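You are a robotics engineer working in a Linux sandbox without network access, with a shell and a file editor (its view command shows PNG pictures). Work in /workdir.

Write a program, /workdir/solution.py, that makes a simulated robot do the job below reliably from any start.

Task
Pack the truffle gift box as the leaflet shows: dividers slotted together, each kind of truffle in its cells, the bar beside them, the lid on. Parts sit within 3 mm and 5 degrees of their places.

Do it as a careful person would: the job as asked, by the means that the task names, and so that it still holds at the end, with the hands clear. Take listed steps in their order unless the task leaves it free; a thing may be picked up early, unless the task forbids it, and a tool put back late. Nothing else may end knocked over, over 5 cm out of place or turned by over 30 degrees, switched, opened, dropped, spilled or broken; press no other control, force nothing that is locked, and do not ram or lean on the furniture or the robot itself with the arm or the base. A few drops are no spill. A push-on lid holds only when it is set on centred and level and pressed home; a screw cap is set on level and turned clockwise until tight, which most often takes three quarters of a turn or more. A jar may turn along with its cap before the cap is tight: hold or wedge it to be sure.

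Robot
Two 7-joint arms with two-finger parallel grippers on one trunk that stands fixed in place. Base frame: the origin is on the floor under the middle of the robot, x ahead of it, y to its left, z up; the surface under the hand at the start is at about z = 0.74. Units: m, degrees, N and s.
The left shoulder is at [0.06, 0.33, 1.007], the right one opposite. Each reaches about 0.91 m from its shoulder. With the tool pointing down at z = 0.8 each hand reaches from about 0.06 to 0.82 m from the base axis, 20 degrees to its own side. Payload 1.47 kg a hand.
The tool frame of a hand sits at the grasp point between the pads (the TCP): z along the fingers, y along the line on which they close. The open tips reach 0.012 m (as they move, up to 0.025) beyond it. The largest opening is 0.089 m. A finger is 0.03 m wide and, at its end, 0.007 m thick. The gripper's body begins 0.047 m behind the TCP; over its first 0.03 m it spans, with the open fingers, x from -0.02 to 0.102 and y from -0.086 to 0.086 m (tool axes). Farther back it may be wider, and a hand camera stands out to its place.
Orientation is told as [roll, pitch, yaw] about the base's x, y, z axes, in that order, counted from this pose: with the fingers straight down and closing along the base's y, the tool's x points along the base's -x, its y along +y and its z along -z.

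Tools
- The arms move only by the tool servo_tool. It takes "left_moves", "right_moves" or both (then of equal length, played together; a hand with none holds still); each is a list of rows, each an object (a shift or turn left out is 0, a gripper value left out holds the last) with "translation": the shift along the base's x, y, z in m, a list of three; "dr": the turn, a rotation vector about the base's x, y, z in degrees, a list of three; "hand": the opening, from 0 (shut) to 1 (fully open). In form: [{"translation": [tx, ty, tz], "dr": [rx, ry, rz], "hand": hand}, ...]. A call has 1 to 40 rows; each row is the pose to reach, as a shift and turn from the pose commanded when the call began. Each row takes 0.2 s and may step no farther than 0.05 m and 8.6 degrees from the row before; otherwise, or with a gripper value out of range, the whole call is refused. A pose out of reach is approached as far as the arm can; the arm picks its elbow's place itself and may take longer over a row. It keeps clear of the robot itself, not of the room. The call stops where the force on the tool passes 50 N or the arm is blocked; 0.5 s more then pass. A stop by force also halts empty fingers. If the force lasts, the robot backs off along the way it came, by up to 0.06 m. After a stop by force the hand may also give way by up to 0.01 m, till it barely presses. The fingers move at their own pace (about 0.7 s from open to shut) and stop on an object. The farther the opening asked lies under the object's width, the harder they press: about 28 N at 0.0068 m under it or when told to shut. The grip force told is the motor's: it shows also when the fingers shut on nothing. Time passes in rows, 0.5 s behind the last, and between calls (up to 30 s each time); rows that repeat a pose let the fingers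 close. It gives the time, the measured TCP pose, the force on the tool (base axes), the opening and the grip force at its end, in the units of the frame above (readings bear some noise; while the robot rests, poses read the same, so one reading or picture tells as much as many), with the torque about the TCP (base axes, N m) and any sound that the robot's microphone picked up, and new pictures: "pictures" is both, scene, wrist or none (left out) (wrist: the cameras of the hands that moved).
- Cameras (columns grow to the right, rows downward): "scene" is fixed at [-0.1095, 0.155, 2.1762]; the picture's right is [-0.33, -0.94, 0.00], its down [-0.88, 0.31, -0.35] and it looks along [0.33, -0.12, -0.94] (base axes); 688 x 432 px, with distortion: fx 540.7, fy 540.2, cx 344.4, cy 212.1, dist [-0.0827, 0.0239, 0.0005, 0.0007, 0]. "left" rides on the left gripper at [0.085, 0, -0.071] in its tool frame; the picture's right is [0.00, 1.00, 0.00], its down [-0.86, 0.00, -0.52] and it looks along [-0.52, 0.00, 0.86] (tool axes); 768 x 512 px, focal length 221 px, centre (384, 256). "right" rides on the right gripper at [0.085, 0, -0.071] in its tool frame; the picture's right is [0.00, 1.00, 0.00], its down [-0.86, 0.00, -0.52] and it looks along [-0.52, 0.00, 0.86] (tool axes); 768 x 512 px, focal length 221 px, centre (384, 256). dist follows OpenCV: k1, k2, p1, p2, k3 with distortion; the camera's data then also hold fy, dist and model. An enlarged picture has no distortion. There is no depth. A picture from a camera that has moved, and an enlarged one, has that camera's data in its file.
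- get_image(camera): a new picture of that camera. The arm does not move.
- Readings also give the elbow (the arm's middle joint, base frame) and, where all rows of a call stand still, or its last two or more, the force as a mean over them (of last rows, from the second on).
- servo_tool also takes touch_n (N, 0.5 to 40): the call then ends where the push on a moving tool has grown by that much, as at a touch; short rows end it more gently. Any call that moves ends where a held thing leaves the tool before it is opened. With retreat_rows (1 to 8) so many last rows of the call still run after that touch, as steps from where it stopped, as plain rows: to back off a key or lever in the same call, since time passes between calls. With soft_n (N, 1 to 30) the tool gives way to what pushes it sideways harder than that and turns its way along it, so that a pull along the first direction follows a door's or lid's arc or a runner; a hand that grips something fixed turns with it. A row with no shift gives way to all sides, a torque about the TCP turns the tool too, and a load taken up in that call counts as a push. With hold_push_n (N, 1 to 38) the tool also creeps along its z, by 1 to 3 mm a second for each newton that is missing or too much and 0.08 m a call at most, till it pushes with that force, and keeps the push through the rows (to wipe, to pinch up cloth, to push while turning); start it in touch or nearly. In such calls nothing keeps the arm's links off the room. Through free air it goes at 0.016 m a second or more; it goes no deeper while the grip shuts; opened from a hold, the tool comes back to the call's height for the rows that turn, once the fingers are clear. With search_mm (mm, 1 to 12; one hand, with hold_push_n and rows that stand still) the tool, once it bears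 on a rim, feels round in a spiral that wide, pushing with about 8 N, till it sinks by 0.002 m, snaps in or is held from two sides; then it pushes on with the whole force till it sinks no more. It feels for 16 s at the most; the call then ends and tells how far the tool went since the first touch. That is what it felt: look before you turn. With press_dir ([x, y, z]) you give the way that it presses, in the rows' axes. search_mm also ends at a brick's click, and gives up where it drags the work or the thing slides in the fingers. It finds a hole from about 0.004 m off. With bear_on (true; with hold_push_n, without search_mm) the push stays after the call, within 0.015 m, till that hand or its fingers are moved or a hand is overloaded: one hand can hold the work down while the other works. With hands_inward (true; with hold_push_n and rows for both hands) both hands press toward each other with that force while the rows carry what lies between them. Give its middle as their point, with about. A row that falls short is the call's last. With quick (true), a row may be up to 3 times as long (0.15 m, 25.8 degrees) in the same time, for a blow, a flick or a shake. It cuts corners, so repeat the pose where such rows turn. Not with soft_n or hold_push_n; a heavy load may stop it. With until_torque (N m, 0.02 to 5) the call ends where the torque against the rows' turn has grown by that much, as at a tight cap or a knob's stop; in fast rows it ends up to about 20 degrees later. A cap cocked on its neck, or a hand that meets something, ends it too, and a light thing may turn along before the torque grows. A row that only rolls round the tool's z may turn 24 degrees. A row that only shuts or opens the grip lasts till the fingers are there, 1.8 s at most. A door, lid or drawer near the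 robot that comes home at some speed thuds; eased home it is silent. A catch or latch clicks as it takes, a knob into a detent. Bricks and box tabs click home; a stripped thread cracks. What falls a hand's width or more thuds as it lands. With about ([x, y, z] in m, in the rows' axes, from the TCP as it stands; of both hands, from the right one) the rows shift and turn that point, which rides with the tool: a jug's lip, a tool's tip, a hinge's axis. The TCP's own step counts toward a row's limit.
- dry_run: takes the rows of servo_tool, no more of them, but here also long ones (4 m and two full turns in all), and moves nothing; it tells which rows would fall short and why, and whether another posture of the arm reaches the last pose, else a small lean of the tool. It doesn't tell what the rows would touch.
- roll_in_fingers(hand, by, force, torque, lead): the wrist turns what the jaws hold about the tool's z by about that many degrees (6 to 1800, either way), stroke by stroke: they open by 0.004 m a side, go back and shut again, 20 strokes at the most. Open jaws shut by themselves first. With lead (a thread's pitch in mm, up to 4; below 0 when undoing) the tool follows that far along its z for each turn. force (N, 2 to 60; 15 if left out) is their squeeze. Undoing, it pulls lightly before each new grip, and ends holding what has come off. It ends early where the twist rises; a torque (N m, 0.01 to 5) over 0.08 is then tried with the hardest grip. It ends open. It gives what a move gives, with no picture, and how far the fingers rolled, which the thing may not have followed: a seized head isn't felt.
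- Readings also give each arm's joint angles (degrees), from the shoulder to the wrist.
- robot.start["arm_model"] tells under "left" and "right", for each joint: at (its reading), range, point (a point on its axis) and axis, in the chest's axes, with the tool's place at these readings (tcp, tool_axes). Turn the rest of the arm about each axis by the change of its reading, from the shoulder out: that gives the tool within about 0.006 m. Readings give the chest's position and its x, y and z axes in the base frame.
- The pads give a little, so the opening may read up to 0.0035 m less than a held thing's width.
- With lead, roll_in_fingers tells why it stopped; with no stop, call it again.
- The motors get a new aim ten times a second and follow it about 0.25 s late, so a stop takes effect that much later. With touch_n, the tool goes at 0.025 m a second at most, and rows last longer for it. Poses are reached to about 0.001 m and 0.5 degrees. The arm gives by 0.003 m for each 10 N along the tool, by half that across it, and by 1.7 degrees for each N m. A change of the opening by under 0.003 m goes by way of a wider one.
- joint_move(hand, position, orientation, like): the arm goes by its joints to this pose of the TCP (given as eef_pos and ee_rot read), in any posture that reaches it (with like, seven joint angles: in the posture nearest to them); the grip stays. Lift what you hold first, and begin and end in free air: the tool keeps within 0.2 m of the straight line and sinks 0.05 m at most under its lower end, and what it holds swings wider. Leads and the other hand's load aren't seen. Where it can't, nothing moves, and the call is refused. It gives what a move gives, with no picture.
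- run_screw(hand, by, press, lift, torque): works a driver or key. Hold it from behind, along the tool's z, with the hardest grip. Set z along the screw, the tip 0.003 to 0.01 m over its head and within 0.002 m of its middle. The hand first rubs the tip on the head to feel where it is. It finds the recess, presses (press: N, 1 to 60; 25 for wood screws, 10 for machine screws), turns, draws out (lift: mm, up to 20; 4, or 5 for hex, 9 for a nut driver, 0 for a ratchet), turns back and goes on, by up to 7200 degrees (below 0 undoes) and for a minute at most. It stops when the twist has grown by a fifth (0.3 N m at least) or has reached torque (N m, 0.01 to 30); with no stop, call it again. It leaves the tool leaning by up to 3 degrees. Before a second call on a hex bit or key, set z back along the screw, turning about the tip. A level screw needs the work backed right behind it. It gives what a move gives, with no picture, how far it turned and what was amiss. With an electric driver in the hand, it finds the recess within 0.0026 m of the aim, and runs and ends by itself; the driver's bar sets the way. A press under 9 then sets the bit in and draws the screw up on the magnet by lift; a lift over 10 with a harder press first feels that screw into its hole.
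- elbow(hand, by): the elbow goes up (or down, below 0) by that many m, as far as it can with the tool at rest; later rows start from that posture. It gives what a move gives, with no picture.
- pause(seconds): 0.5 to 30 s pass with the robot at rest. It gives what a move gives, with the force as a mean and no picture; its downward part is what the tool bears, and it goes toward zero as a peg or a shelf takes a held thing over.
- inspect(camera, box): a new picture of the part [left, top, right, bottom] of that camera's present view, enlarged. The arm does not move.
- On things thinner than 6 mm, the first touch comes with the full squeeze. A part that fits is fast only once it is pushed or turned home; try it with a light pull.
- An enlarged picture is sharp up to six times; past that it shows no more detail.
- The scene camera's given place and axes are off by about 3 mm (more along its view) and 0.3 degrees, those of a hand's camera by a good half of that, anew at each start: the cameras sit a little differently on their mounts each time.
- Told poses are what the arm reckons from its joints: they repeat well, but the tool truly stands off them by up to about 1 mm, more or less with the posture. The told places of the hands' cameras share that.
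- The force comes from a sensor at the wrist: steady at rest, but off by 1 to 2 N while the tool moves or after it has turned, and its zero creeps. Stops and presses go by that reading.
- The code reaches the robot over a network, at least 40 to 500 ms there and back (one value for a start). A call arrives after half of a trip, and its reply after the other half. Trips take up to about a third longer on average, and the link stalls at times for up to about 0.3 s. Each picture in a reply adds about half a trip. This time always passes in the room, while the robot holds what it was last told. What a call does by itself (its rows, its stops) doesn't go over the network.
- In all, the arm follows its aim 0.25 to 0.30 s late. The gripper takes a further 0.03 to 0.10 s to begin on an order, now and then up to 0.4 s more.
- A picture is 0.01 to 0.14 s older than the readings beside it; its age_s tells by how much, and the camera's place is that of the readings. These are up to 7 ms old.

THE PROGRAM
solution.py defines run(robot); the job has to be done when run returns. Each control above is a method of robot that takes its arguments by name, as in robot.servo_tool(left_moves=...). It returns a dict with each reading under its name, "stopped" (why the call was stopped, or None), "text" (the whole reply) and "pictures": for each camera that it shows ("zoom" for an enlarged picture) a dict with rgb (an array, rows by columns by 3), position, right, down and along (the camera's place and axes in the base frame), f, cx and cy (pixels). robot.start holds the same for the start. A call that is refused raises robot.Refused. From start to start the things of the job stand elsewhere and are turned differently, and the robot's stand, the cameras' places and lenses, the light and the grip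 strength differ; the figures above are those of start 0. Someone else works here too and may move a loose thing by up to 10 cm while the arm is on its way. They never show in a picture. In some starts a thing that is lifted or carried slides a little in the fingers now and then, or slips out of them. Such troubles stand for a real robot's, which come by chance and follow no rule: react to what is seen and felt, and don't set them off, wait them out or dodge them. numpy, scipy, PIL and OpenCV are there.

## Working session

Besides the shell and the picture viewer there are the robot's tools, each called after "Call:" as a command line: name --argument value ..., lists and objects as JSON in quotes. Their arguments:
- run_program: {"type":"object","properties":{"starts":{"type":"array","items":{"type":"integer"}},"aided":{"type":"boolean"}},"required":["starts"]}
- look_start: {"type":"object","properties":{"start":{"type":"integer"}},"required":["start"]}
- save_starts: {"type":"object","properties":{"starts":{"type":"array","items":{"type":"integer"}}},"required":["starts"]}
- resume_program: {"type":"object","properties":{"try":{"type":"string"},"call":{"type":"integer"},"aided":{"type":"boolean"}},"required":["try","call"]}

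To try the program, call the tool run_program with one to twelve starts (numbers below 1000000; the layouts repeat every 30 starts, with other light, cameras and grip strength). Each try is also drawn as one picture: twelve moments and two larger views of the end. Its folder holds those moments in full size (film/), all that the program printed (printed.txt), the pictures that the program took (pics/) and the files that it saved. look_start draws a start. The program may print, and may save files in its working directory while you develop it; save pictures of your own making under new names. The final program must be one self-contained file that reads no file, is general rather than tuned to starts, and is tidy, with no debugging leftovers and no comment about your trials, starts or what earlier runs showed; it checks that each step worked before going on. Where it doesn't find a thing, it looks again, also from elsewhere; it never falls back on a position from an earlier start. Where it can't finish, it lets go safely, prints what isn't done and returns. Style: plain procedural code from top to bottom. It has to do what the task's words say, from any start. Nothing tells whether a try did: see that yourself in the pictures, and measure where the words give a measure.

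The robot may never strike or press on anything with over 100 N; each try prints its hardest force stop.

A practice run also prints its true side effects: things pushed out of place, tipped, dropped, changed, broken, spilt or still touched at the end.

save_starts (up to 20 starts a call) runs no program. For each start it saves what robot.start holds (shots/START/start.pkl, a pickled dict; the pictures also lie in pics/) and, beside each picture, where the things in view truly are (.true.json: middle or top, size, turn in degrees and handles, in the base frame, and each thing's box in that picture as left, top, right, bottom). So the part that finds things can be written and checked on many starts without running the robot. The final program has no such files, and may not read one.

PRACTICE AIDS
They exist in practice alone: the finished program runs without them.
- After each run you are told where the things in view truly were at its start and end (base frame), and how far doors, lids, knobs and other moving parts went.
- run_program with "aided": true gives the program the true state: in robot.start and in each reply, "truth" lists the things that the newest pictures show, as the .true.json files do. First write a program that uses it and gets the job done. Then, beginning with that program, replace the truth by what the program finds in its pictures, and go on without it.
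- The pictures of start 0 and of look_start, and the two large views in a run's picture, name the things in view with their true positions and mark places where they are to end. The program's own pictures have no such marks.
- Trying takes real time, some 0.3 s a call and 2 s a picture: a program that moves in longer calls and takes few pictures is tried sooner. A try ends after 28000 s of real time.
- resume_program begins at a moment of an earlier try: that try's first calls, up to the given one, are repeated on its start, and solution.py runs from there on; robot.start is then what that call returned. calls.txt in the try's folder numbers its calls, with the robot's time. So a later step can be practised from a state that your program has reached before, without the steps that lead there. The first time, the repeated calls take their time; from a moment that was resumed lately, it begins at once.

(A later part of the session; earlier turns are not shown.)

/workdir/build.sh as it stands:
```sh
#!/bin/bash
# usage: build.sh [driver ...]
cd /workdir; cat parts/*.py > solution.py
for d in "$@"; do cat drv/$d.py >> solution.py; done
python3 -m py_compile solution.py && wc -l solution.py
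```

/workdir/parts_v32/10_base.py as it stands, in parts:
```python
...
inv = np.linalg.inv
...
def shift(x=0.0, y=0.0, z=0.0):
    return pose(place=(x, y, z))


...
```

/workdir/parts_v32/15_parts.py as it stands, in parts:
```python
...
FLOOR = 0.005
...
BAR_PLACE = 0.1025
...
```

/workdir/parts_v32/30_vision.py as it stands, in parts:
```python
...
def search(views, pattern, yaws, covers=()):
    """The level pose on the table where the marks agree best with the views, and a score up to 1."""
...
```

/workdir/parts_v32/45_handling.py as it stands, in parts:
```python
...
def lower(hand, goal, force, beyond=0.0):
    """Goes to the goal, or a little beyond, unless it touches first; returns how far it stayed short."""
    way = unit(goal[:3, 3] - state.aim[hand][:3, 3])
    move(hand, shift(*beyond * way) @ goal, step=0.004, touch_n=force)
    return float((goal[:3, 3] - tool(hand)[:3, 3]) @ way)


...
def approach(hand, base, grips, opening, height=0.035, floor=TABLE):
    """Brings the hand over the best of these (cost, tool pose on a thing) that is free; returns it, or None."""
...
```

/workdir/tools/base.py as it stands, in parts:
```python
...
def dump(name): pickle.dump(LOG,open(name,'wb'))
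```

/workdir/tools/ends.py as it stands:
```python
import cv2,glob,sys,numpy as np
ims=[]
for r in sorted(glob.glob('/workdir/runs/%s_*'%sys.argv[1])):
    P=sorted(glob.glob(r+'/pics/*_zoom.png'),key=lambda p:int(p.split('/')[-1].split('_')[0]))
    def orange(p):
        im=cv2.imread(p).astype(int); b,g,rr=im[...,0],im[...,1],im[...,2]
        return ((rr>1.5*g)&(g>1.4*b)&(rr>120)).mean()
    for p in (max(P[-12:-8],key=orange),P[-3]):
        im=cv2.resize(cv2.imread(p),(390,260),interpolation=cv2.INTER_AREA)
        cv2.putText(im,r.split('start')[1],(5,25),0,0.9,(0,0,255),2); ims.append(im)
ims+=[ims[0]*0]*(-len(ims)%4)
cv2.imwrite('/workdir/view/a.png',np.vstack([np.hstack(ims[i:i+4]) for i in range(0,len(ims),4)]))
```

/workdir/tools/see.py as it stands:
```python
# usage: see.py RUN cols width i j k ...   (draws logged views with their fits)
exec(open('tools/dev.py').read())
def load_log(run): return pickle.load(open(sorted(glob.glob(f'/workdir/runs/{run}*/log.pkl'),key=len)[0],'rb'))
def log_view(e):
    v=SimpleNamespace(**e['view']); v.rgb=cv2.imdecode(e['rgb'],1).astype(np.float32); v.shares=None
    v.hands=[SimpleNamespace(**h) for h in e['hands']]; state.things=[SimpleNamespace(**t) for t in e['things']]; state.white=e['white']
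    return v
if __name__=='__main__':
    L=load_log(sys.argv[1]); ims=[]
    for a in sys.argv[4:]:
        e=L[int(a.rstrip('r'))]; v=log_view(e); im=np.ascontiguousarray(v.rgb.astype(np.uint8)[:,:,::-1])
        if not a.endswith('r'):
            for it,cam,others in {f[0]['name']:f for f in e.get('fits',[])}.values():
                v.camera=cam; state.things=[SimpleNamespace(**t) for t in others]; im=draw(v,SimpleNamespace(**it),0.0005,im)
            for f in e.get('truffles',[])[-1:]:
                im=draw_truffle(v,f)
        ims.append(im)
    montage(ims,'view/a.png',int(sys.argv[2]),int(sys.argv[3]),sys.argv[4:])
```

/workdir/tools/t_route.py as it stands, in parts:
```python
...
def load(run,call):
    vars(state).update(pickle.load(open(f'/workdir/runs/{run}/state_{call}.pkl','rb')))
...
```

View /workdir/view/a.png

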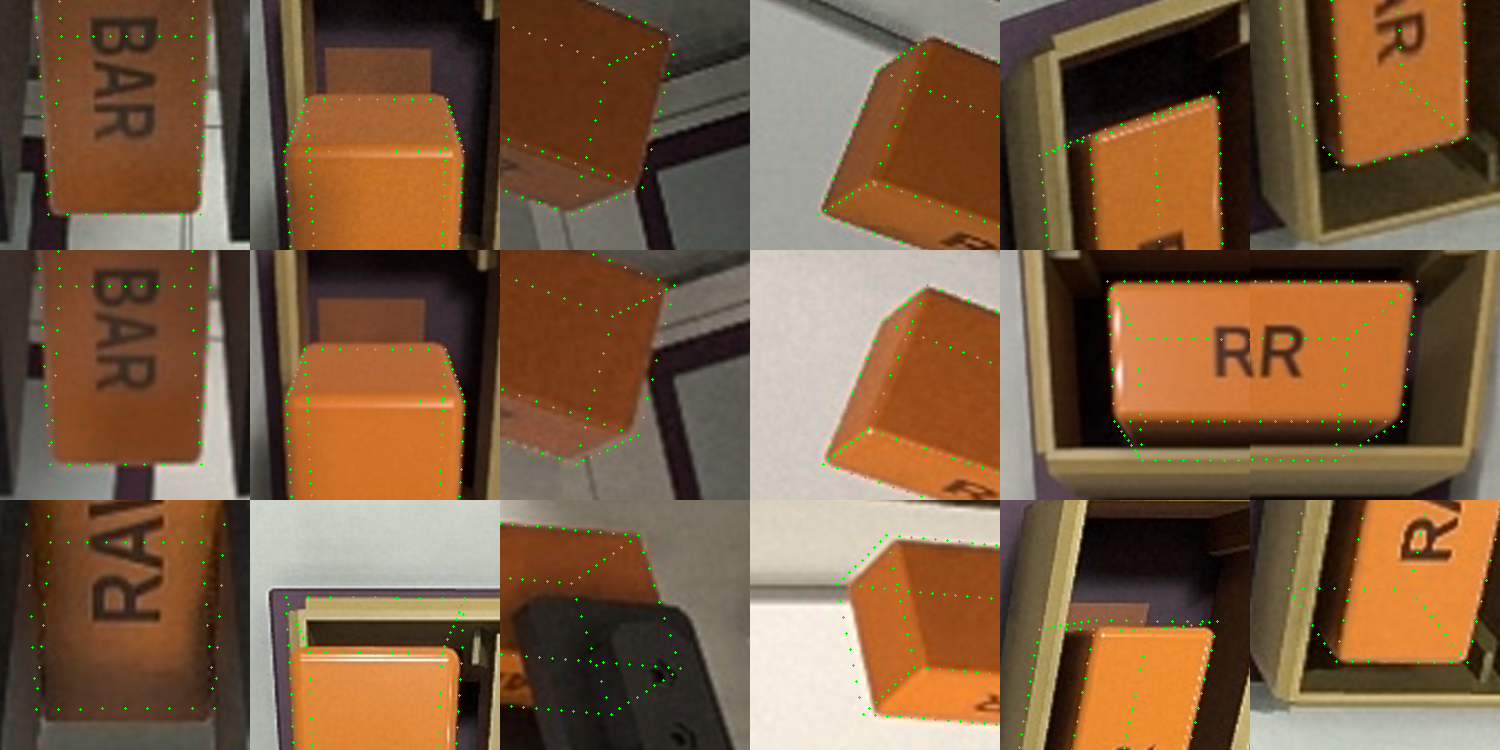

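```bash
cd /workdir && python3 - <<'E'
import json,glob
n=0
for f in glob.glob('shots/*/pics/*.true.json')+glob.glob('start0/pics/*.true.json'):
    s=open(f).read()
    if 'chocolate bar' in s:
        t=json.load(open(f)); t=t if isinstance(t,list) else [v for v in t.values() if isinstance(v,list)][0]
        print([x for x in t if 'bar' in x['name']]); n+=1
        if n>2: break
E
cat > /tmp/b2.py <<'E'
exec(open('tools/see.py').read().split("if __name__")[0])
import re,copy
D=[]
for run in sorted(glob.glob('runs/049_*')+glob.glob('runs/055_*')):
    txt=open(run+'/notes.txt').read()
    m=re.search(r'fit bar \[(\d+), (\d+)\] .*\n.*approach.*\n.*fit bar \[(\d+)\].*\n(?:.*\n){3,6}?.*fit bar \[(\d+), (\d+)\] .*\n.*fit bar \[\d+\] .*\n.*lower(?:.*\n){1,7}?.*fit bar \[(\d+), (\d+)\]',txt)
    if not m: continue
    L=load_log(run[5:]); i=[int(g) for g in m.groups()]
    D.append((run[5:],i,{k:L[k] for k in i}))
    F=lambda k,j=-1:[f for f in L[k]['fits'] if f[0]['name']=='bar'][j]
    fin=F(i[5]); box=[t for t in fin[2] if t['name']=='box'][0]['frame']
    T=L[i[3]]['hands'][1]['frame']
    off=(fin[0]['frame'][:3,3]-(box@shift(BAR_PLACE,0,FLOOR))[:3,3])@T[:3,0]
    held=inv(T)@F(i[3])[0]['frame']; true=held[0,3]+off
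    T0=L[i[2]]['hands'][1]['frame']
    loc=(inv(T0)@F(i[0])[0]['frame'])[0,3]; st=(inv(T0)@F(i[2])[0]['frame'])[0,3]
    g=re.search(r'approach -> \((\S+) ',txt[m.start():]).group(1); g=abs(float(g))/1000*np.sign(held[0,3])
    print(run[5:],'errors along tool x: locate %.1f last look %.1f in hand %.1f'%(1000*(g+loc-st-true),1000*(g-true),1000*(held[0,3]-true)))
pickle.dump(D,open('/tmp/bar.pkl','wb'))
E
python3 /tmp/b2.py
```

```text
049_start121 errors along tool x: locate -0.1 last look -1.3 in hand -1.7
049_start127 errors along tool x: locate 2.8 last look 2.1 in hand 1.8
049_start130 errors along tool x: locate 0.4 last look -1.2 in hand -0.4
049_start133 errors along tool x: locate -0.9 last look -1.3 in hand -0.8
049_start136 errors along tool x: locate -0.6 last look -1.7 in hand -1.4
049_start139 errors along tool x: locate -0.8 last look -1.0 in hand -0.4
049_start142 errors along tool x: locate 1.7 last look 0.8 in hand 3.7
049_start145 errors along tool x: locate 0.6 last look -0.0 in hand -0.2
049_start148 errors along tool x: locate -0.8 last look -1.7 in hand -1.0
055_start180 errors along tool x: locate 0.1 last look -1.3 in hand -1.2
055_start183 errors along tool x: locate -0.2 last look -1.3 in hand -0.5
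055_start186 errors along tool x: locate -0.9 last look -1.9 in hand -1.0
055_start189 errors along tool x: locate -0.2 last look -1.4 in hand -1.9
055_start192 errors along tool x: locate -1.0 last look -2.4 in hand -2.2
055_start195 errors along tool x: locate -0.3 last look -1.5 in hand -0.7
055_start198 errors along tool x: locate -0.2 last look -1.6 in hand -0.8
055_start201 errors along tool x: locate 0.8 last look 0.0 in hand -0.2
055_start204 errors along tool x: locate -0.8 last look -2.3 in hand -2.1
055_start207 errors along tool x: locate -0.9 last look -2.2 in hand -1.6
```

```bash
cd /workdir && ./build.sh && cp solution.py final_v32.py && awk 'length>120' solution.py; grep -nE 'open\(|pickle|truth|import |print\(' solution.py; python3 - <<'E'
import re,ast
s=open('/workdir/solution.py').read(); t=ast.parse(s)
names=[n.name for n in t.body if isinstance(n,(ast.FunctionDef,ast.ClassDef))]+[x.id for n in t.body if isinstance(n,ast.Assign) for tt in n.targets for x in ast.walk(tt) if isinstance(x,ast.Name)]
print('unused:',[n for n in names if len(re.findall(r'\b'+n+r'\b',s))<2])
E
```

```text
2008 solution.py
8:import itertools
9:from types import SimpleNamespace
11:import cv2
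12:import numpy as np
13:from scipy.spatial.transform import Rotation
1386:            print(f'The {item.name} slipped out of the fingers.')
1805:                print('A truffle slipped out of the fingers.')
2003:            print(f'Stopped: {trouble}. Not done:', ', '.join(name for name, _, _ in steps[number:]))
2006:        print('The box is packed and closed.')
unused: ['run']
```

Call:
run_program --starts '[211,214,217,220,223,226,229,232,235,238]'

```text
start 211: the program ran to its end; ended at 302 s after 205 calls; force stops 0; side effects: none; picture: runs/056_start211/film.png
truly, at the start (base frame, m): gift box middle [0.511, 0.088, 0.753], turned -104.0 degrees; short card divider middle [0.621, 0.431, 0.755], turned -98.0 degrees; short card divider middle [0.653, 0.427, 0.755], turned -98.0 degrees; short card divider middle [0.686, 0.422, 0.755], turned -98.0 degrees; short card divider middle [0.719, 0.418, 0.755], turned -98.0 degrees; long card divider middle [0.751, 0.412, 0.755], turned -98.0 degrees; long card divider middle [0.784, 0.407, 0.755], turned -98.0 degrees; cocoa truffle middle [0.439, -0.106, 0.762], turned 142.0 degrees; cocoa truffle middle [0.504, -0.108, 0.762], turned 171.0 degrees; cocoa truffle middle [0.597, -0.111, 0.762], turned -72.0 degrees; coconut truffle middle [0.457, -0.213, 0.762], turned 78.0 degrees; coconut truffle middle [0.51, -0.2, 0.762], turned -89.0 degrees; coconut truffle middle [0.604, -0.217, 0.762], turned -9.0 degrees; pistachio truffle middle [0.437, -0.296, 0.762], turned 30.0 degrees; pistachio truffle middle [0.498, -0.268, 0.762], turned -148.0 degrees; pistachio truffle middle [0.61, -0.277, 0.762], turned -38.0 degrees
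truly, at the end (base frame, m): gift box middle [0.512, 0.088, 0.753], turned -104.0 degrees; short card divider middle [0.528, 0.152, 0.755], turned 166.0 degrees; short card divider middle [0.516, 0.104, 0.755], turned 166.0 degrees; short card divider middle [0.505, 0.057, 0.755], turned 166.0 degrees; short card divider middle [0.481, 0.026, 0.767], turned 166.0 degrees; long card divider middle [0.75, 0.411, 0.755], turned -99.0 degrees; long card divider middle [0.783, 0.406, 0.755], turned -99.0 degrees; cocoa truffle middle [0.439, -0.106, 0.762], turned 142.0 degrees; cocoa truffle middle [0.504, -0.108, 0.762], turned 171.0 degrees; cocoa truffle middle [0.597, -0.111, 0.762], turned -72.0 degrees; coconut truffle middle [0.457, -0.213, 0.762], turned 78.0 degrees; coconut truffle middle [0.51, -0.2, 0.762], turned -89.0 degrees; coconut truffle middle [0.604, -0.217, 0.762], turned -9.0 degrees; pistachio truffle middle [0.437, -0.296, 0.762], turned 30.0 degrees; pistachio truffle middle [0.498, -0.268, 0.762], turned -148.0 degrees; pistachio truffle middle [0.61, -0.277, 0.762], turned -38.0 degrees
The divider slipped out of the fingers.
Stopped: the divider cannot be lined up with the box. Not done: the short dividers, the long dividers, the truffles, the bar, the lid

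start 214: the program ran to its end; ended at 1565 s after 968 calls; force stops 0; side effects: none; picture: runs/056_start214/film.png
truly, at the start (base frame, m): gift box middle [0.431, 0.003, 0.753], turned -86.0 degrees; short card divider middle [0.544, 0.358, 0.755], turned -81.0 degrees; short card divider middle [0.577, 0.363, 0.755], turned -81.0 degrees; short card divider middle [0.61, 0.368, 0.755], turned -81.0 degrees; short card divider middle [0.642, 0.373, 0.755], turned -81.0 degrees; long card divider middle [0.675, 0.377, 0.755], turned -81.0 degrees; long card divider middle [0.708, 0.382, 0.755], turned -81.0 degrees; cocoa truffle middle [0.336, -0.194, 0.762], turned -125.0 degrees; cocoa truffle middle [0.434, -0.168, 0.762], turned 90.0 degrees; cocoa truffle middle [0.484, -0.183, 0.762], turned -92.0 degrees; coconut truffle middle [0.282, -0.278, 0.756], turned 129.0 degrees; coconut truffle middle [0.418, -0.245, 0.762], turned -92.0 degrees; coconut truffle middle [0.48, -0.235, 0.762], turned 36.0 degrees; pistachio truffle middle [0.295, -0.341, 0.756], turned -80.0 degrees; pistachio truffle middle [0.416, -0.309, 0.762], turned -92.0 degrees; pistachio truffle middle [0.484, -0.351, 0.762], turned -136.0 degrees
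truly, at the end (base frame, m): gift box middle [0.432, 0.002, 0.753], turned -86.0 degrees; short card divider middle [0.427, 0.068, 0.755], turned -176.0 degrees; short card divider middle [0.431, 0.019, 0.755], turned -176.0 degrees; short card divider middle [0.434, -0.03, 0.755], turned -176.0 degrees; short card divider middle [0.438, -0.079, 0.755], turned -176.0 degrees; long card divider middle [0.455, 0.015, 0.755], turned -86.0 degrees; long card divider middle [0.406, 0.012, 0.755], turned -86.0 degrees; cocoa truffle middle [0.384, -0.01, 0.761], turned -85.0 degrees; cocoa truffle middle [0.429, 0.043, 0.761], turned 107.0 degrees; cocoa truffle middle [0.474, 0.096, 0.761], turned -76.0 degrees; coconut truffle middle [0.432, -0.005, 0.761], turned 160.0 degrees; coconut truffle middle [0.478, 0.047, 0.761], turned -63.0 degrees; coconut truffle middle [0.388, -0.058, 0.761], turned -103.0 degrees; pistachio truffle middle [0.436, -0.054, 0.761], turned -38.0 degrees; pistachio truffle middle [0.481, -0.003, 0.761], turned -74.0 degrees; pistachio truffle middle [0.376, 0.089, 0.761], turned 169.0 degrees
A truffle slipped out of the fingers.
A truffle slipped out of the fingers.
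A truffle slipped out of the fingers.
A truffle slipped out of the fingers.
A truffle slipped out of the fingers.
The box is packed and closed.

start 217: the program ran to its end; ended at 946 s after 650 calls; force stops 0; side effects: none; picture: runs/056_start217/film.png
truly, at the start (base frame, m): gift box middle [0.525, 0.092, 0.753], turned -95.0 degrees; short card divider middle [0.68, 0.399, 0.755], turned -94.0 degrees; short card divider middle [0.713, 0.397, 0.755], turned -94.0 degrees; short card divider middle [0.746, 0.395, 0.755], turned -94.0 degrees; short card divider middle [0.779, 0.393, 0.755], turned -94.0 degrees; long card divider middle [0.812, 0.39, 0.755], turned -94.0 degrees; long card divider middle [0.845, 0.388, 0.755], turned -94.0 degrees; cocoa truffle middle [0.424, -0.165, 0.756], turned -83.0 degrees; cocoa truffle middle [0.538, -0.125, 0.762], turned 89.0 degrees; cocoa truffle middle [0.619, -0.139, 0.762], turned -90.0 degrees; coconut truffle middle [0.506, -0.19, 0.762], turned 103.0 degrees; coconut truffle middle [0.555, -0.203, 0.762], turned -90.0 degrees; coconut truffle middle [0.653, -0.2, 0.762], turned 139.0 degrees; pistachio truffle middle [0.464, -0.275, 0.762], turned -130.0 degrees; pistachio truffle middle [0.551, -0.276, 0.762], turned -160.0 degrees; pistachio truffle middle [0.711, -0.301, 0.756], turned 97.0 degrees
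truly, at the end (base frame, m): gift box middle [0.527, 0.091, 0.753], turned -95.0 degrees; short card divider middle [0.533, 0.157, 0.755], turned 175.0 degrees; short card divider middle [0.529, 0.108, 0.755], turned 175.0 degrees; short card divider middle [0.524, 0.059, 0.755], turned 175.0 degrees; short card divider middle [0.52, 0.01, 0.755], turned 175.0 degrees; long card divider middle [0.552, 0.101, 0.755], turned -95.0 degrees; long card divider middle [0.504, 0.105, 0.755], turned -95.0 degrees; cocoa truffle middle [0.477, 0.088, 0.761], turned -50.0 degrees; cocoa truffle middle [0.583, 0.177, 0.761], turned 120.0 degrees; cocoa truffle middle [0.529, 0.132, 0.761], turned -59.0 degrees; coconut truffle middle [0.526, 0.083, 0.761], turned 118.0 degrees; coconut truffle middle [0.473, 0.039, 0.761], turned -81.0 degrees; coconut truffle middle [0.58, 0.127, 0.761], turned 157.0 degrees; pistachio truffle middle [0.522, 0.034, 0.761], turned -112.0 degrees; pistachio truffle middle [0.575, 0.079, 0.761], turned -141.0 degrees; pistachio truffle middle [0.486, 0.185, 0.761], turned 110.0 degrees
The box is packed and closed.

start 220: the program ran to its end; ended at 1144 s after 755 calls; force stops 0; side effects: none; picture: runs/056_start220/film.png
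truly, at the start (base frame, m): gift box middle [0.402, 0.019, 0.753], turned -109.0 degrees; short card divider middle [0.494, 0.372, 0.755], turned -92.0 degrees; short card divider middle [0.527, 0.371, 0.755], turned -92.0 degrees; short card divider middle [0.56, 0.37, 0.755], turned -92.0 degrees; short card divider middle [0.593, 0.369, 0.755], turned -92.0 degrees; long card divider middle [0.625, 0.367, 0.755], turned -92.0 degrees; long card divider middle [0.658, 0.365, 0.755], turned -92.0 degrees; cocoa truffle middle [0.282, -0.172, 0.756], turned -122.0 degrees; cocoa truffle middle [0.4, -0.179, 0.762], turned -142.0 degrees; cocoa truffle middle [0.472, -0.211, 0.762], turned -90.0 degrees; coconut truffle middle [0.344, -0.275, 0.762], turned -90.0 degrees; coconut truffle middle [0.408, -0.275, 0.762], turned -90.0 degrees; coconut truffle middle [0.472, -0.275, 0.762], turned -90.0 degrees; pistachio truffle middle [0.282, -0.274, 0.756], turned -177.0 degrees; pistachio truffle middle [0.422, -0.353, 0.762], turned -72.0 degrees; pistachio truffle middle [0.55, -0.348, 0.756], turned -169.0 degrees
truly, at the end (base frame, m): gift box middle [0.403, 0.019, 0.753], turned -109.0 degrees; short card divider middle [0.425, 0.083, 0.755], turned 161.0 degrees; short card divider middle [0.409, 0.036, 0.755], turned 161.0 degrees; short card divider middle [0.393, -0.01, 0.755], turned 161.0 degrees; short card divider middle [0.377, -0.056, 0.755], turned 161.0 degrees; long card divider middle [0.431, 0.023, 0.755], turned -109.0 degrees; long card divider middle [0.384, 0.039, 0.755], turned -109.0 degrees; cocoa truffle middle [0.356, 0.029, 0.761], turned -123.0 degrees; cocoa truffle middle [0.418, 0.059, 0.761], turned -142.0 degrees; cocoa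 truffle middle [0.48, 0.089, 0.761], turned -74.0 degrees; coconut truffle middle [0.464, 0.043, 0.761], turned -75.0 degrees; coconut truffle middle [0.401, 0.013, 0.761], turned -62.0 degrees; coconut truffle middle [0.339, -0.017, 0.761], turned -94.0 degrees; pistachio truffle middle [0.385, -0.034, 0.761], turned -178.0 degrees; pistachio truffle middle [0.448, -0.003, 0.761], turned -68.0 degrees; pistachio truffle middle [0.387, 0.121, 0.761], turned 45.0 degrees
A truffle slipped out of the fingers.
The box is packed and closed.

start 223: the program ran to its end; ended at 1043 s after 640 calls; force stops 0; side effects: none; picture: runs/056_start223/film.png
truly, at the start (base frame, m): gift box middle [0.463, 0.121, 0.753], turned -95.0 degrees; short card divider middle [0.544, 0.447, 0.755], turned -85.0 degrees; short card divider middle [0.577, 0.45, 0.755], turned -85.0 degrees; short card divider middle [0.61, 0.453, 0.755], turned -85.0 degrees; short card divider middle [0.643, 0.456, 0.755], turned -85.0 degrees; long card divider middle [0.676, 0.459, 0.755], turned -85.0 degrees; long card divider middle [0.709, 0.462, 0.755], turned -85.0 degrees; cocoa truffle middle [0.369, -0.071, 0.762], turned -152.0 degrees; cocoa truffle middle [0.455, -0.089, 0.762], turned -90.0 degrees; cocoa truffle middle [0.518, -0.079, 0.762], turned 32.0 degrees; coconut truffle middle [0.391, -0.153, 0.762], turned -90.0 degrees; coconut truffle middle [0.455, -0.153, 0.762], turned -90.0 degrees; coconut truffle middle [0.511, -0.15, 0.762], turned 56.0 degrees; pistachio truffle middle [0.326, -0.292, 0.756], turned -103.0 degrees; pistachio truffle middle [0.483, -0.278, 0.762], turned 140.0 degrees; pistachio truffle middle [0.566, -0.296, 0.76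], turned 19.0 degrees
truly, at the end (base frame, m): gift box middle [0.463, 0.121, 0.753], turned -95.0 degrees; short card divider middle [0.469, 0.188, 0.755], turned -5.0 degrees; short card divider middle [0.465, 0.139, 0.755], turned 175.0 degrees; short card divider middle [0.46, 0.091, 0.755], turned 175.0 degrees; short card divider middle [0.455, 0.042, 0.755], turned 175.0 degrees; long card divider middle [0.489, 0.132, 0.755], turned -95.0 degrees; long card divider middle [0.44, 0.136, 0.755], turned -95.0 degrees; cocoa truffle middle [0.414, 0.119, 0.761], turned -122.0 degrees; cocoa truffle middle [0.52, 0.208, 0.761], turned -59.0 degrees; cocoa truffle middle [0.468, 0.163, 0.761], turned 75.0 degrees; coconut truffle middle [0.409, 0.071, 0.761], turned -59.0 degrees; coconut truffle middle [0.517, 0.158, 0.761], turned -59.0 degrees; coconut truffle middle [0.463, 0.115, 0.761], turned 99.0 degrees; pistachio truffle middle [0.424, 0.217, 0.761], turned -86.0 degrees; pistachio truffle middle [0.512, 0.11, 0.761], turned 169.0 degrees; pistachio truffle middle [0.458, 0.065, 0.761], turned 44.0 degrees
The box is packed and closed.

start 226: the program ran to its end; ended at 1153 s after 790 calls; force stops 0; side effects: none; picture: runs/056_start226/film.png
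truly, at the start (base frame, m): gift box middle [0.454, 0.044, 0.753], turned -89.0 degrees; short card divider middle [0.575, 0.401, 0.755], turned -106.0 degrees; short card divider middle [0.606, 0.392, 0.755], turned -106.0 degrees; short card divider middle [0.638, 0.383, 0.755], turned -106.0 degrees; short card divider middle [0.67, 0.374, 0.755], turned -106.0 degrees; long card divider middle [0.701, 0.364, 0.755], turned -106.0 degrees; long card divider middle [0.733, 0.354, 0.755], turned -106.0 degrees; cocoa truffle middle [0.346, -0.13, 0.756], turned 46.0 degrees; cocoa truffle middle [0.44, -0.196, 0.762], turned 102.0 degrees; cocoa truffle middle [0.531, -0.232, 0.762], turned -173.0 degrees; coconut truffle middle [0.411, -0.271, 0.762], turned -89.0 degrees; coconut truffle middle [0.475, -0.27, 0.762], turned -89.0 degrees; coconut truffle middle [0.586, -0.267, 0.76], turned -9.0 degrees; pistachio truffle middle [0.411, -0.335, 0.762], turned -89.0 degrees; pistachio truffle middle [0.475, -0.334, 0.762], turned -89.0 degrees; pistachio truffle middle [0.536, -0.348, 0.762], turned 76.0 degrees
truly, at the end (base frame, m): gift box middle [0.455, 0.042, 0.753], turned -89.0 degrees; short card divider middle [0.454, 0.109, 0.755], turned -179.0 degrees; short card divider middle [0.455, 0.06, 0.755], turned -179.0 degrees; short card divider middle [0.456, 0.011, 0.755], turned -179.0 degrees; short card divider middle [0.457, -0.038, 0.755], turned -179.0 degrees; long card divider middle [0.48, 0.055, 0.755], turned -89.0 degrees; long card divider middle [0.43, 0.054, 0.755], turned -89.0 degrees; cocoa truffle middle [0.454, 0.085, 0.761], turned 76.0 degrees; cocoa truffle middle [0.502, 0.135, 0.761], turned 137.0 degrees; cocoa truffle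 middle [0.406, 0.035, 0.761], turned -15.0 degrees; coconut truffle middle [0.503, 0.085, 0.761], turned -59.0 degrees; coconut truffle middle [0.455, 0.035, 0.761], turned -59.0 degrees; coconut truffle middle [0.407, -0.015, 0.761], turned 54.0 degrees; pistachio truffle middle [0.456, -0.014, 0.761], turned -59.0 degrees; pistachio truffle middle [0.504, 0.037, 0.761], turned -59.0 degrees; pistachio truffle middle [0.405, 0.132, 0.761], turned 137.0 degrees
The divider slipped out of the fingers.
A truffle slipped out of the fingers.
A truffle slipped out of the fingers.
A truffle slipped out of the fingers.
The box is packed and closed.

start 229: the program ran to its end; ended at 1076 s after 652 calls; force stops 0; side effects: none; picture: runs/056_start229/film.png
truly, at the start (base frame, m): gift box middle [0.546, 0.081, 0.753], turned 180.0 degrees; short card divider middle [0.647, 0.498, 0.755], turned -92.0 degrees; short card divider middle [0.68, 0.497, 0.755], turned -92.0 degrees; short card divider middle [0.713, 0.496, 0.755], turned -92.0 degrees; short card divider middle [0.745, 0.494, 0.755], turned -92.0 degrees; long card divider middle [0.778, 0.492, 0.755], turned -92.0 degrees; long card divider middle [0.811, 0.491, 0.755], turned -92.0 degrees; cocoa truffle middle [0.457, -0.058, 0.762], turned -64.0 degrees; cocoa truffle middle [0.542, -0.077, 0.762], turned -89.0 degrees; cocoa truffle middle [0.629, -0.073, 0.762], turned -129.0 degrees; coconut truffle middle [0.429, -0.146, 0.756], turned 143.0 degrees; coconut truffle middle [0.544, -0.141, 0.762], turned -89.0 degrees; coconut truffle middle [0.608, -0.139, 0.762], turned -89.0 degrees; pistachio truffle middle [0.529, -0.188, 0.762], turned 5.0 degrees; pistachio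 truffle middle [0.551, -0.244, 0.762], turned -6.0 degrees; pistachio truffle middle [0.644, -0.203, 0.762], turned -9.0 degrees
truly, at the end (base frame, m): gift box middle [0.547, 0.081, 0.753], turned 180.0 degrees; short card divider middle [0.614, 0.081, 0.755], turned -90.0 degrees; short card divider middle [0.565, 0.081, 0.755], turned -90.0 degrees; short card divider middle [0.515, 0.081, 0.755], turned -90.0 degrees; short card divider middle [0.466, 0.081, 0.755], turned -90.0 degrees; long card divider middle [0.559, 0.056, 0.755], turned 180.0 degrees; long card divider middle [0.559, 0.106, 0.755], turned -180.0 degrees; cocoa truffle middle [0.59, 0.082, 0.761], turned -35.0 degrees; cocoa truffle middle [0.638, 0.032, 0.761], turned -76.0 degrees; cocoa truffle middle [0.54, 0.13, 0.761], turned 177.0 degrees; coconut truffle middle [0.492, 0.13, 0.761], turned 80.0 degrees; coconut truffle middle [0.589, 0.032, 0.761], turned -105.0 degrees; coconut truffle middle [0.541, 0.082, 0.761], turned -45.0 degrees; pistachio truffle middle [0.541, 0.032, 0.761], turned 106.0 degrees; pistachio truffle middle [0.49, 0.082, 0.761], turned 22.0 degrees; pistachio truffle middle [0.638, 0.13, 0.761], turned 39.0 degrees
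The box is packed and closed.

start 232: the program ran to its end; ended at 1118 s after 774 calls; force stops 0; side effects: none; picture: runs/056_start232/film.png
truly, at the start (base frame, m): gift box middle [0.553, 0.037, 0.753], turned -99.0 degrees; short card divider middle [0.683, 0.37, 0.755], turned -88.0 degrees; short card divider middle [0.716, 0.371, 0.755], turned -88.0 degrees; short card divider middle [0.749, 0.372, 0.755], turned -88.0 degrees; short card divider middle [0.782, 0.374, 0.755], turned -88.0 degrees; long card divider middle [0.815, 0.374, 0.755], turned -88.0 degrees; long card divider middle [0.848, 0.376, 0.755], turned -88.0 degrees; cocoa truffle middle [0.474, -0.14, 0.759], turned 151.0 degrees; cocoa truffle middle [0.555, -0.189, 0.762], turned -90.0 degrees; cocoa truffle middle [0.686, -0.195, 0.756], turned -93.0 degrees; coconut truffle middle [0.491, -0.253, 0.762], turned -90.0 degrees; coconut truffle middle [0.555, -0.253, 0.762], turned -90.0 degrees; coconut truffle middle [0.619, -0.253, 0.762], turned -90.0 degrees; pistachio truffle middle [0.443, -0.309, 0.759], turned 45.0 degrees; pistachio truffle middle [0.555, -0.317, 0.762], turned -90.0 degrees; pistachio truffle middle [0.678, -0.338, 0.756], turned -76.0 degrees
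truly, at the end (base frame, m): gift box middle [0.555, 0.036, 0.753], turned -99.0 degrees; short card divider middle [0.567, 0.101, 0.755], turned 171.0 degrees; short card divider middle [0.559, 0.053, 0.755], turned 171.0 degrees; short card divider middle [0.55, 0.005, 0.755], turned 171.0 degrees; short card divider middle [0.542, -0.043, 0.755], turned 171.0 degrees; long card divider middle [0.582, 0.044, 0.755], turned -99.0 degrees; long card divider middle [0.534, 0.052, 0.755], turned -100.0 degrees; cocoa truffle middle [0.563, 0.077, 0.761], turned 159.0 degrees; cocoa truffle middle [0.619, 0.118, 0.761], turned -80.0 degrees; cocoa truffle middle [0.507, 0.036, 0.761], turned -161.0 degrees; coconut truffle middle [0.497, -0.011, 0.761], turned -86.0 degrees; coconut truffle middle [0.61, 0.069, 0.761], turned -87.0 degrees; coconut truffle middle [0.554, 0.029, 0.761], turned -87.0 degrees; pistachio truffle middle [0.546, -0.019, 0.761], turned 42.0 degrees; pistachio truffle middle [0.602, 0.021, 0.761], turned -86.0 degrees; pistachio truffle middle [0.522, 0.133, 0.761], turned -55.0 degrees
The box is packed and closed.

start 235: the program ran to its end; ended at 1179 s after 723 calls; force stops 0; side effects: none; picture: runs/056_start235/film.png
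truly, at the start (base frame, m): gift box middle [0.422, 0.025, 0.753], turned 104.0 degrees; short card divider middle [0.491, 0.376, 0.755], turned -99.0 degrees; short card divider middle [0.523, 0.371, 0.755], turned -99.0 degrees; short card divider middle [0.556, 0.366, 0.755], turned -99.0 degrees; short card divider middle [0.589, 0.36, 0.755], turned -99.0 degrees; long card divider middle [0.621, 0.354, 0.755], turned -99.0 degrees; long card divider middle [0.654, 0.349, 0.755], turned -99.0 degrees; cocoa truffle middle [0.275, -0.12, 0.756], turned 138.0 degrees; cocoa truffle middle [0.371, -0.18, 0.762], turned -113.0 degrees; cocoa truffle middle [0.469, -0.189, 0.762], turned -90.0 degrees; coconut truffle middle [0.283, -0.228, 0.756], turned 93.0 degrees; coconut truffle middle [0.368, -0.251, 0.762], turned -66.0 degrees; coconut truffle middle [0.517, -0.249, 0.759], turned 140.0 degrees; pistachio truffle middle [0.277, -0.313, 0.756], turned -100.0 degrees; pistachio truffle middle [0.405, -0.317, 0.762], turned -90.0 degrees; pistachio truffle middle [0.455, -0.269, 0.762], turned -162.0 degrees
truly, at the end (base frame, m): gift box middle [0.423, 0.024, 0.753], turned 104.0 degrees; short card divider middle [0.439, -0.041, 0.755], turned -166.0 degrees; short card divider middle [0.428, 0.007, 0.755], turned -166.0 degrees; short card divider middle [0.416, 0.054, 0.755], turned -166.0 degrees; short card divider middle [0.405, 0.102, 0.755], turned -166.0 degrees; long card divider middle [0.403, 0.006, 0.755], turned 104.0 degrees; long card divider middle [0.45, 0.018, 0.755], turned 103.0 degrees; cocoa truffle middle [0.469, 0.041, 0.761], turned -100.0 degrees; cocoa truffle middle [0.397, -0.077, 0.761], turned -85.0 degrees; cocoa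 truffle middle [0.434, -0.017, 0.761], turned -62.0 degrees; coconut truffle middle [0.423, 0.031, 0.761], turned 66.0 degrees; coconut truffle middle [0.386, -0.029, 0.761], turned -32.0 degrees; coconut truffle middle [0.458, 0.09, 0.761], turned -172.0 degrees; pistachio truffle middle [0.493, -0.053, 0.761], turned -149.0 degrees; pistachio truffle middle [0.374, 0.02, 0.761], turned -45.0 degrees; pistachio truffle middle [0.41, 0.079, 0.761], turned -122.0 degrees
A truffle slipped out of the fingers.
The lid slipped out of the fingers.
The box is packed and closed.

start 238: the program ran to its end; ended at 984 s after 681 calls; force stops 0; side effects: none; picture: runs/056_start238/film.png
truly, at the start (base frame, m): gift box middle [0.452, 0.053, 0.753], turned -99.0 degrees; short card divider middle [0.578, 0.392, 0.755], turned -80.0 degrees; short card divider middle [0.61, 0.398, 0.755], turned -80.0 degrees; short card divider middle [0.643, 0.404, 0.755], turned -80.0 degrees; short card divider middle [0.675, 0.409, 0.755], turned -80.0 degrees; long card divider middle [0.708, 0.414, 0.755], turned -80.0 degrees; long card divider middle [0.74, 0.42, 0.755], turned -80.0 degrees; cocoa truffle middle [0.356, -0.121, 0.762], turned -88.0 degrees; cocoa truffle middle [0.447, -0.147, 0.762], turned -89.0 degrees; cocoa truffle middle [0.544, -0.15, 0.762], turned -143.0 degrees; coconut truffle middle [0.339, -0.219, 0.76], turned 7.0 degrees; coconut truffle middle [0.449, -0.211, 0.762], turned -89.0 degrees; coconut truffle middle [0.513, -0.21, 0.762], turned -89.0 degrees; pistachio truffle middle [0.386, -0.276, 0.762], turned -89.0 degrees; pistachio truffle middle [0.44, -0.322, 0.762], turned -75.0 degrees; pistachio truffle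 middle [0.524, -0.274, 0.762], turned 126.0 degrees
truly, at the end (base frame, m): gift box middle [0.453, 0.053, 0.753], turned -99.0 degrees; short card divider middle [0.464, 0.119, 0.755], turned -9.0 degrees; short card divider middle [0.456, 0.071, 0.755], turned 171.0 degrees; short card divider middle [0.448, 0.023, 0.755], turned 171.0 degrees; short card divider middle [0.439, -0.026, 0.755], turned 171.0 degrees; long card divider middle [0.479, 0.062, 0.755], turned -99.0 degrees; long card divider middle [0.431, 0.07, 0.755], turned -100.0 degrees; cocoa truffle middle [0.404, 0.055, 0.761], turned -85.0 degrees; cocoa truffle middle [0.517, 0.135, 0.761], turned -55.0 degrees; cocoa truffle middle [0.46, 0.094, 0.761], turned -144.0 degrees; coconut truffle middle [0.396, 0.007, 0.761], turned 5.0 degrees; coconut truffle middle [0.508, 0.087, 0.761], turned -86.0 degrees; coconut truffle middle [0.452, 0.047, 0.761], turned -85.0 degrees; pistachio truffle middle [0.444, -0.001, 0.761], turned -75.0 degrees; pistachio truffle middle [0.501, 0.038, 0.761], turned -55.0 degrees; pistachio truffle middle [0.42, 0.151, 0.761], turned 141.0 degrees
The divider slipped out of the fingers.
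The box is packed and closed.
```

```bash
cd /workdir && python3 - <<'E'
import cv2,glob,numpy as np
P=sorted(glob.glob('/workdir/runs/056_start211/pics/*_zoom.png'))[-24:]
ims=[]
for p in P:
    im=cv2.resize(cv2.imread(p),(312,208),interpolation=cv2.INTER_AREA); cv2.putText(im,p.split('/')[-1][:3],(5,25),0,0.8,(0,0,255),2); ims.append(im)
ims+=[ims[0]*0]*(-len(ims)%5)
cv2.imwrite('/workdir/view/a.png',np.vstack([np.hstack(ims[i:i+5]) for i in range(0,len(ims),5)]))
E
tail -75 runs/056_start211/calls.txt | awk '{printf "%s %s %s; ", $1,$2,substr($4,1,5)}'
```

```text
131 206.7 servo; 132 207.0 dry_r; 133 211.7 servo; 134 211.8 inspe; 135 212.1 dry_r; 136 214.0 servo; 137 214.1 inspe; 138 217.3 dry_r; 139 220.6 servo; 140 220.7 inspe; 141 220.9 dry_r; 142 223.1 servo; 143 223.2 inspe; 144 223.5 dry_r; 145 226.1 servo; 146 226.3 dry_r; 147 229.1 servo; 148 229.2 inspe; 149 229.4 dry_r; 150 231.6 servo; 151 231.7 inspe; 152 231.9 dry_r; 153 234.5 servo; 154 234.6 inspe; 155 240.5 dry_r; 156 244.2 servo; 157 244.5 dry_r; 158 249.0 servo; 159 249.1 inspe; 160 249.5 dry_r; 161 250.9 servo; 162 251.0 inspe; 163 251.4 dry_r; 164 253.4 servo; 165 253.5 inspe; 166 255.8 dry_r; 167 259.3 servo; 168 260.5 servo; 169 262.4 servo; 170 263.6 servo; 171 265.5 servo; 172 265.8 dry_r; 173 271.2 servo; 174 271.4 inspe; 175 271.5 dry_r; 176 272.8 servo; 177 272.9 inspe; 178 273.1 inspe; 179 274.5 dry_r; 180 275.7 servo; 181 275.8 inspe; 182 276.0 inspe; 183 277.4 dry_r; 184 278.5 servo; 185 278.6 inspe; 186 278.8 inspe; 187 280.2 dry_r; 188 281.3 servo; 189 281.4 inspe; 190 281.6 inspe; 191 283.0 dry_r; 192 284.0 servo; 193 284.1 inspe; 194 284.3 inspe; 195 285.7 dry_r; 196 286.8 servo; 197 286.9 inspe; 198 287.1 inspe; 199 289.8 servo; 200 291.1 servo; 201 292.5 servo; 202 292.7 dry_r;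 203 296.7 servo; 204 296.9 dry_r; 205 302.4 servo; 
```

View /workdir/view/a.png

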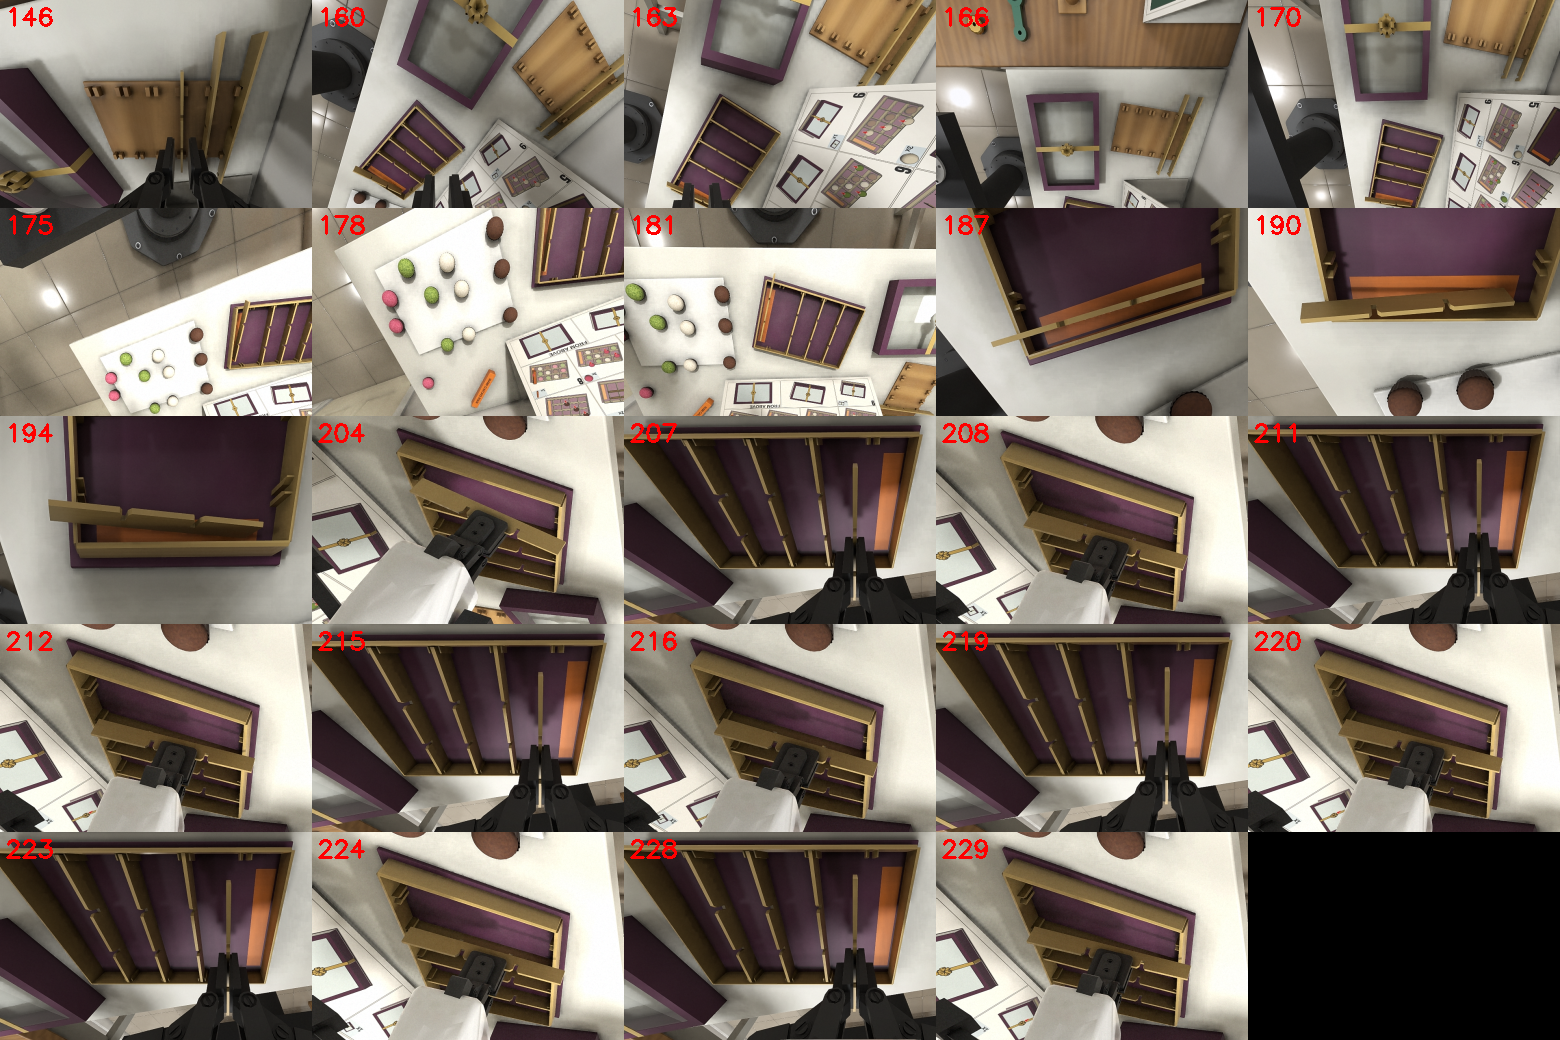

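```bash
cd /workdir && cmp solution.py final_v32.py && echo same && ls && ls runs 2>/dev/null | tail -5; ls -d */056* 2>/dev/null | head -12; python3 tools/leaf.py 056; python3 tools/ends.py 056
```

```text
same
__pycache__
build.sh
drv
final_v31.py
final_v32.py
parts
parts_v21
parts_v23
parts_v24
parts_v25
parts_v26
parts_v27
parts_v28
parts_v29
parts_v30
parts_v31
parts_v32
pics
runs
shots
solution.py
start0
tools
view
056_start226
056_start229
056_start232
056_start235
056_start238
runs/056_start211
runs/056_start214
runs/056_start217
runs/056_start220
runs/056_start223
runs/056_start226
runs/056_start229
runs/056_start232
runs/056_start235
runs/056_start238
056_start211 still 1163 []
056_start214 still 1013 []
056_start217 still 299 [(9, [326.0, 145.0], [42.5, 31.5]), (8, [324.0, 143.0], [70.3, -3.3]), (8, [356.0, 144.0], [25.7, 17.4])]
056_start220 still 704 []
056_start223 still 734 []
056_start226 still 1002 []
056_start229 still 762 []
056_start232 still 568 [(8, [300.0, 159.0], [50.0, -23.8])]
056_start235 still 680 []
056_start238 still 733 []
```

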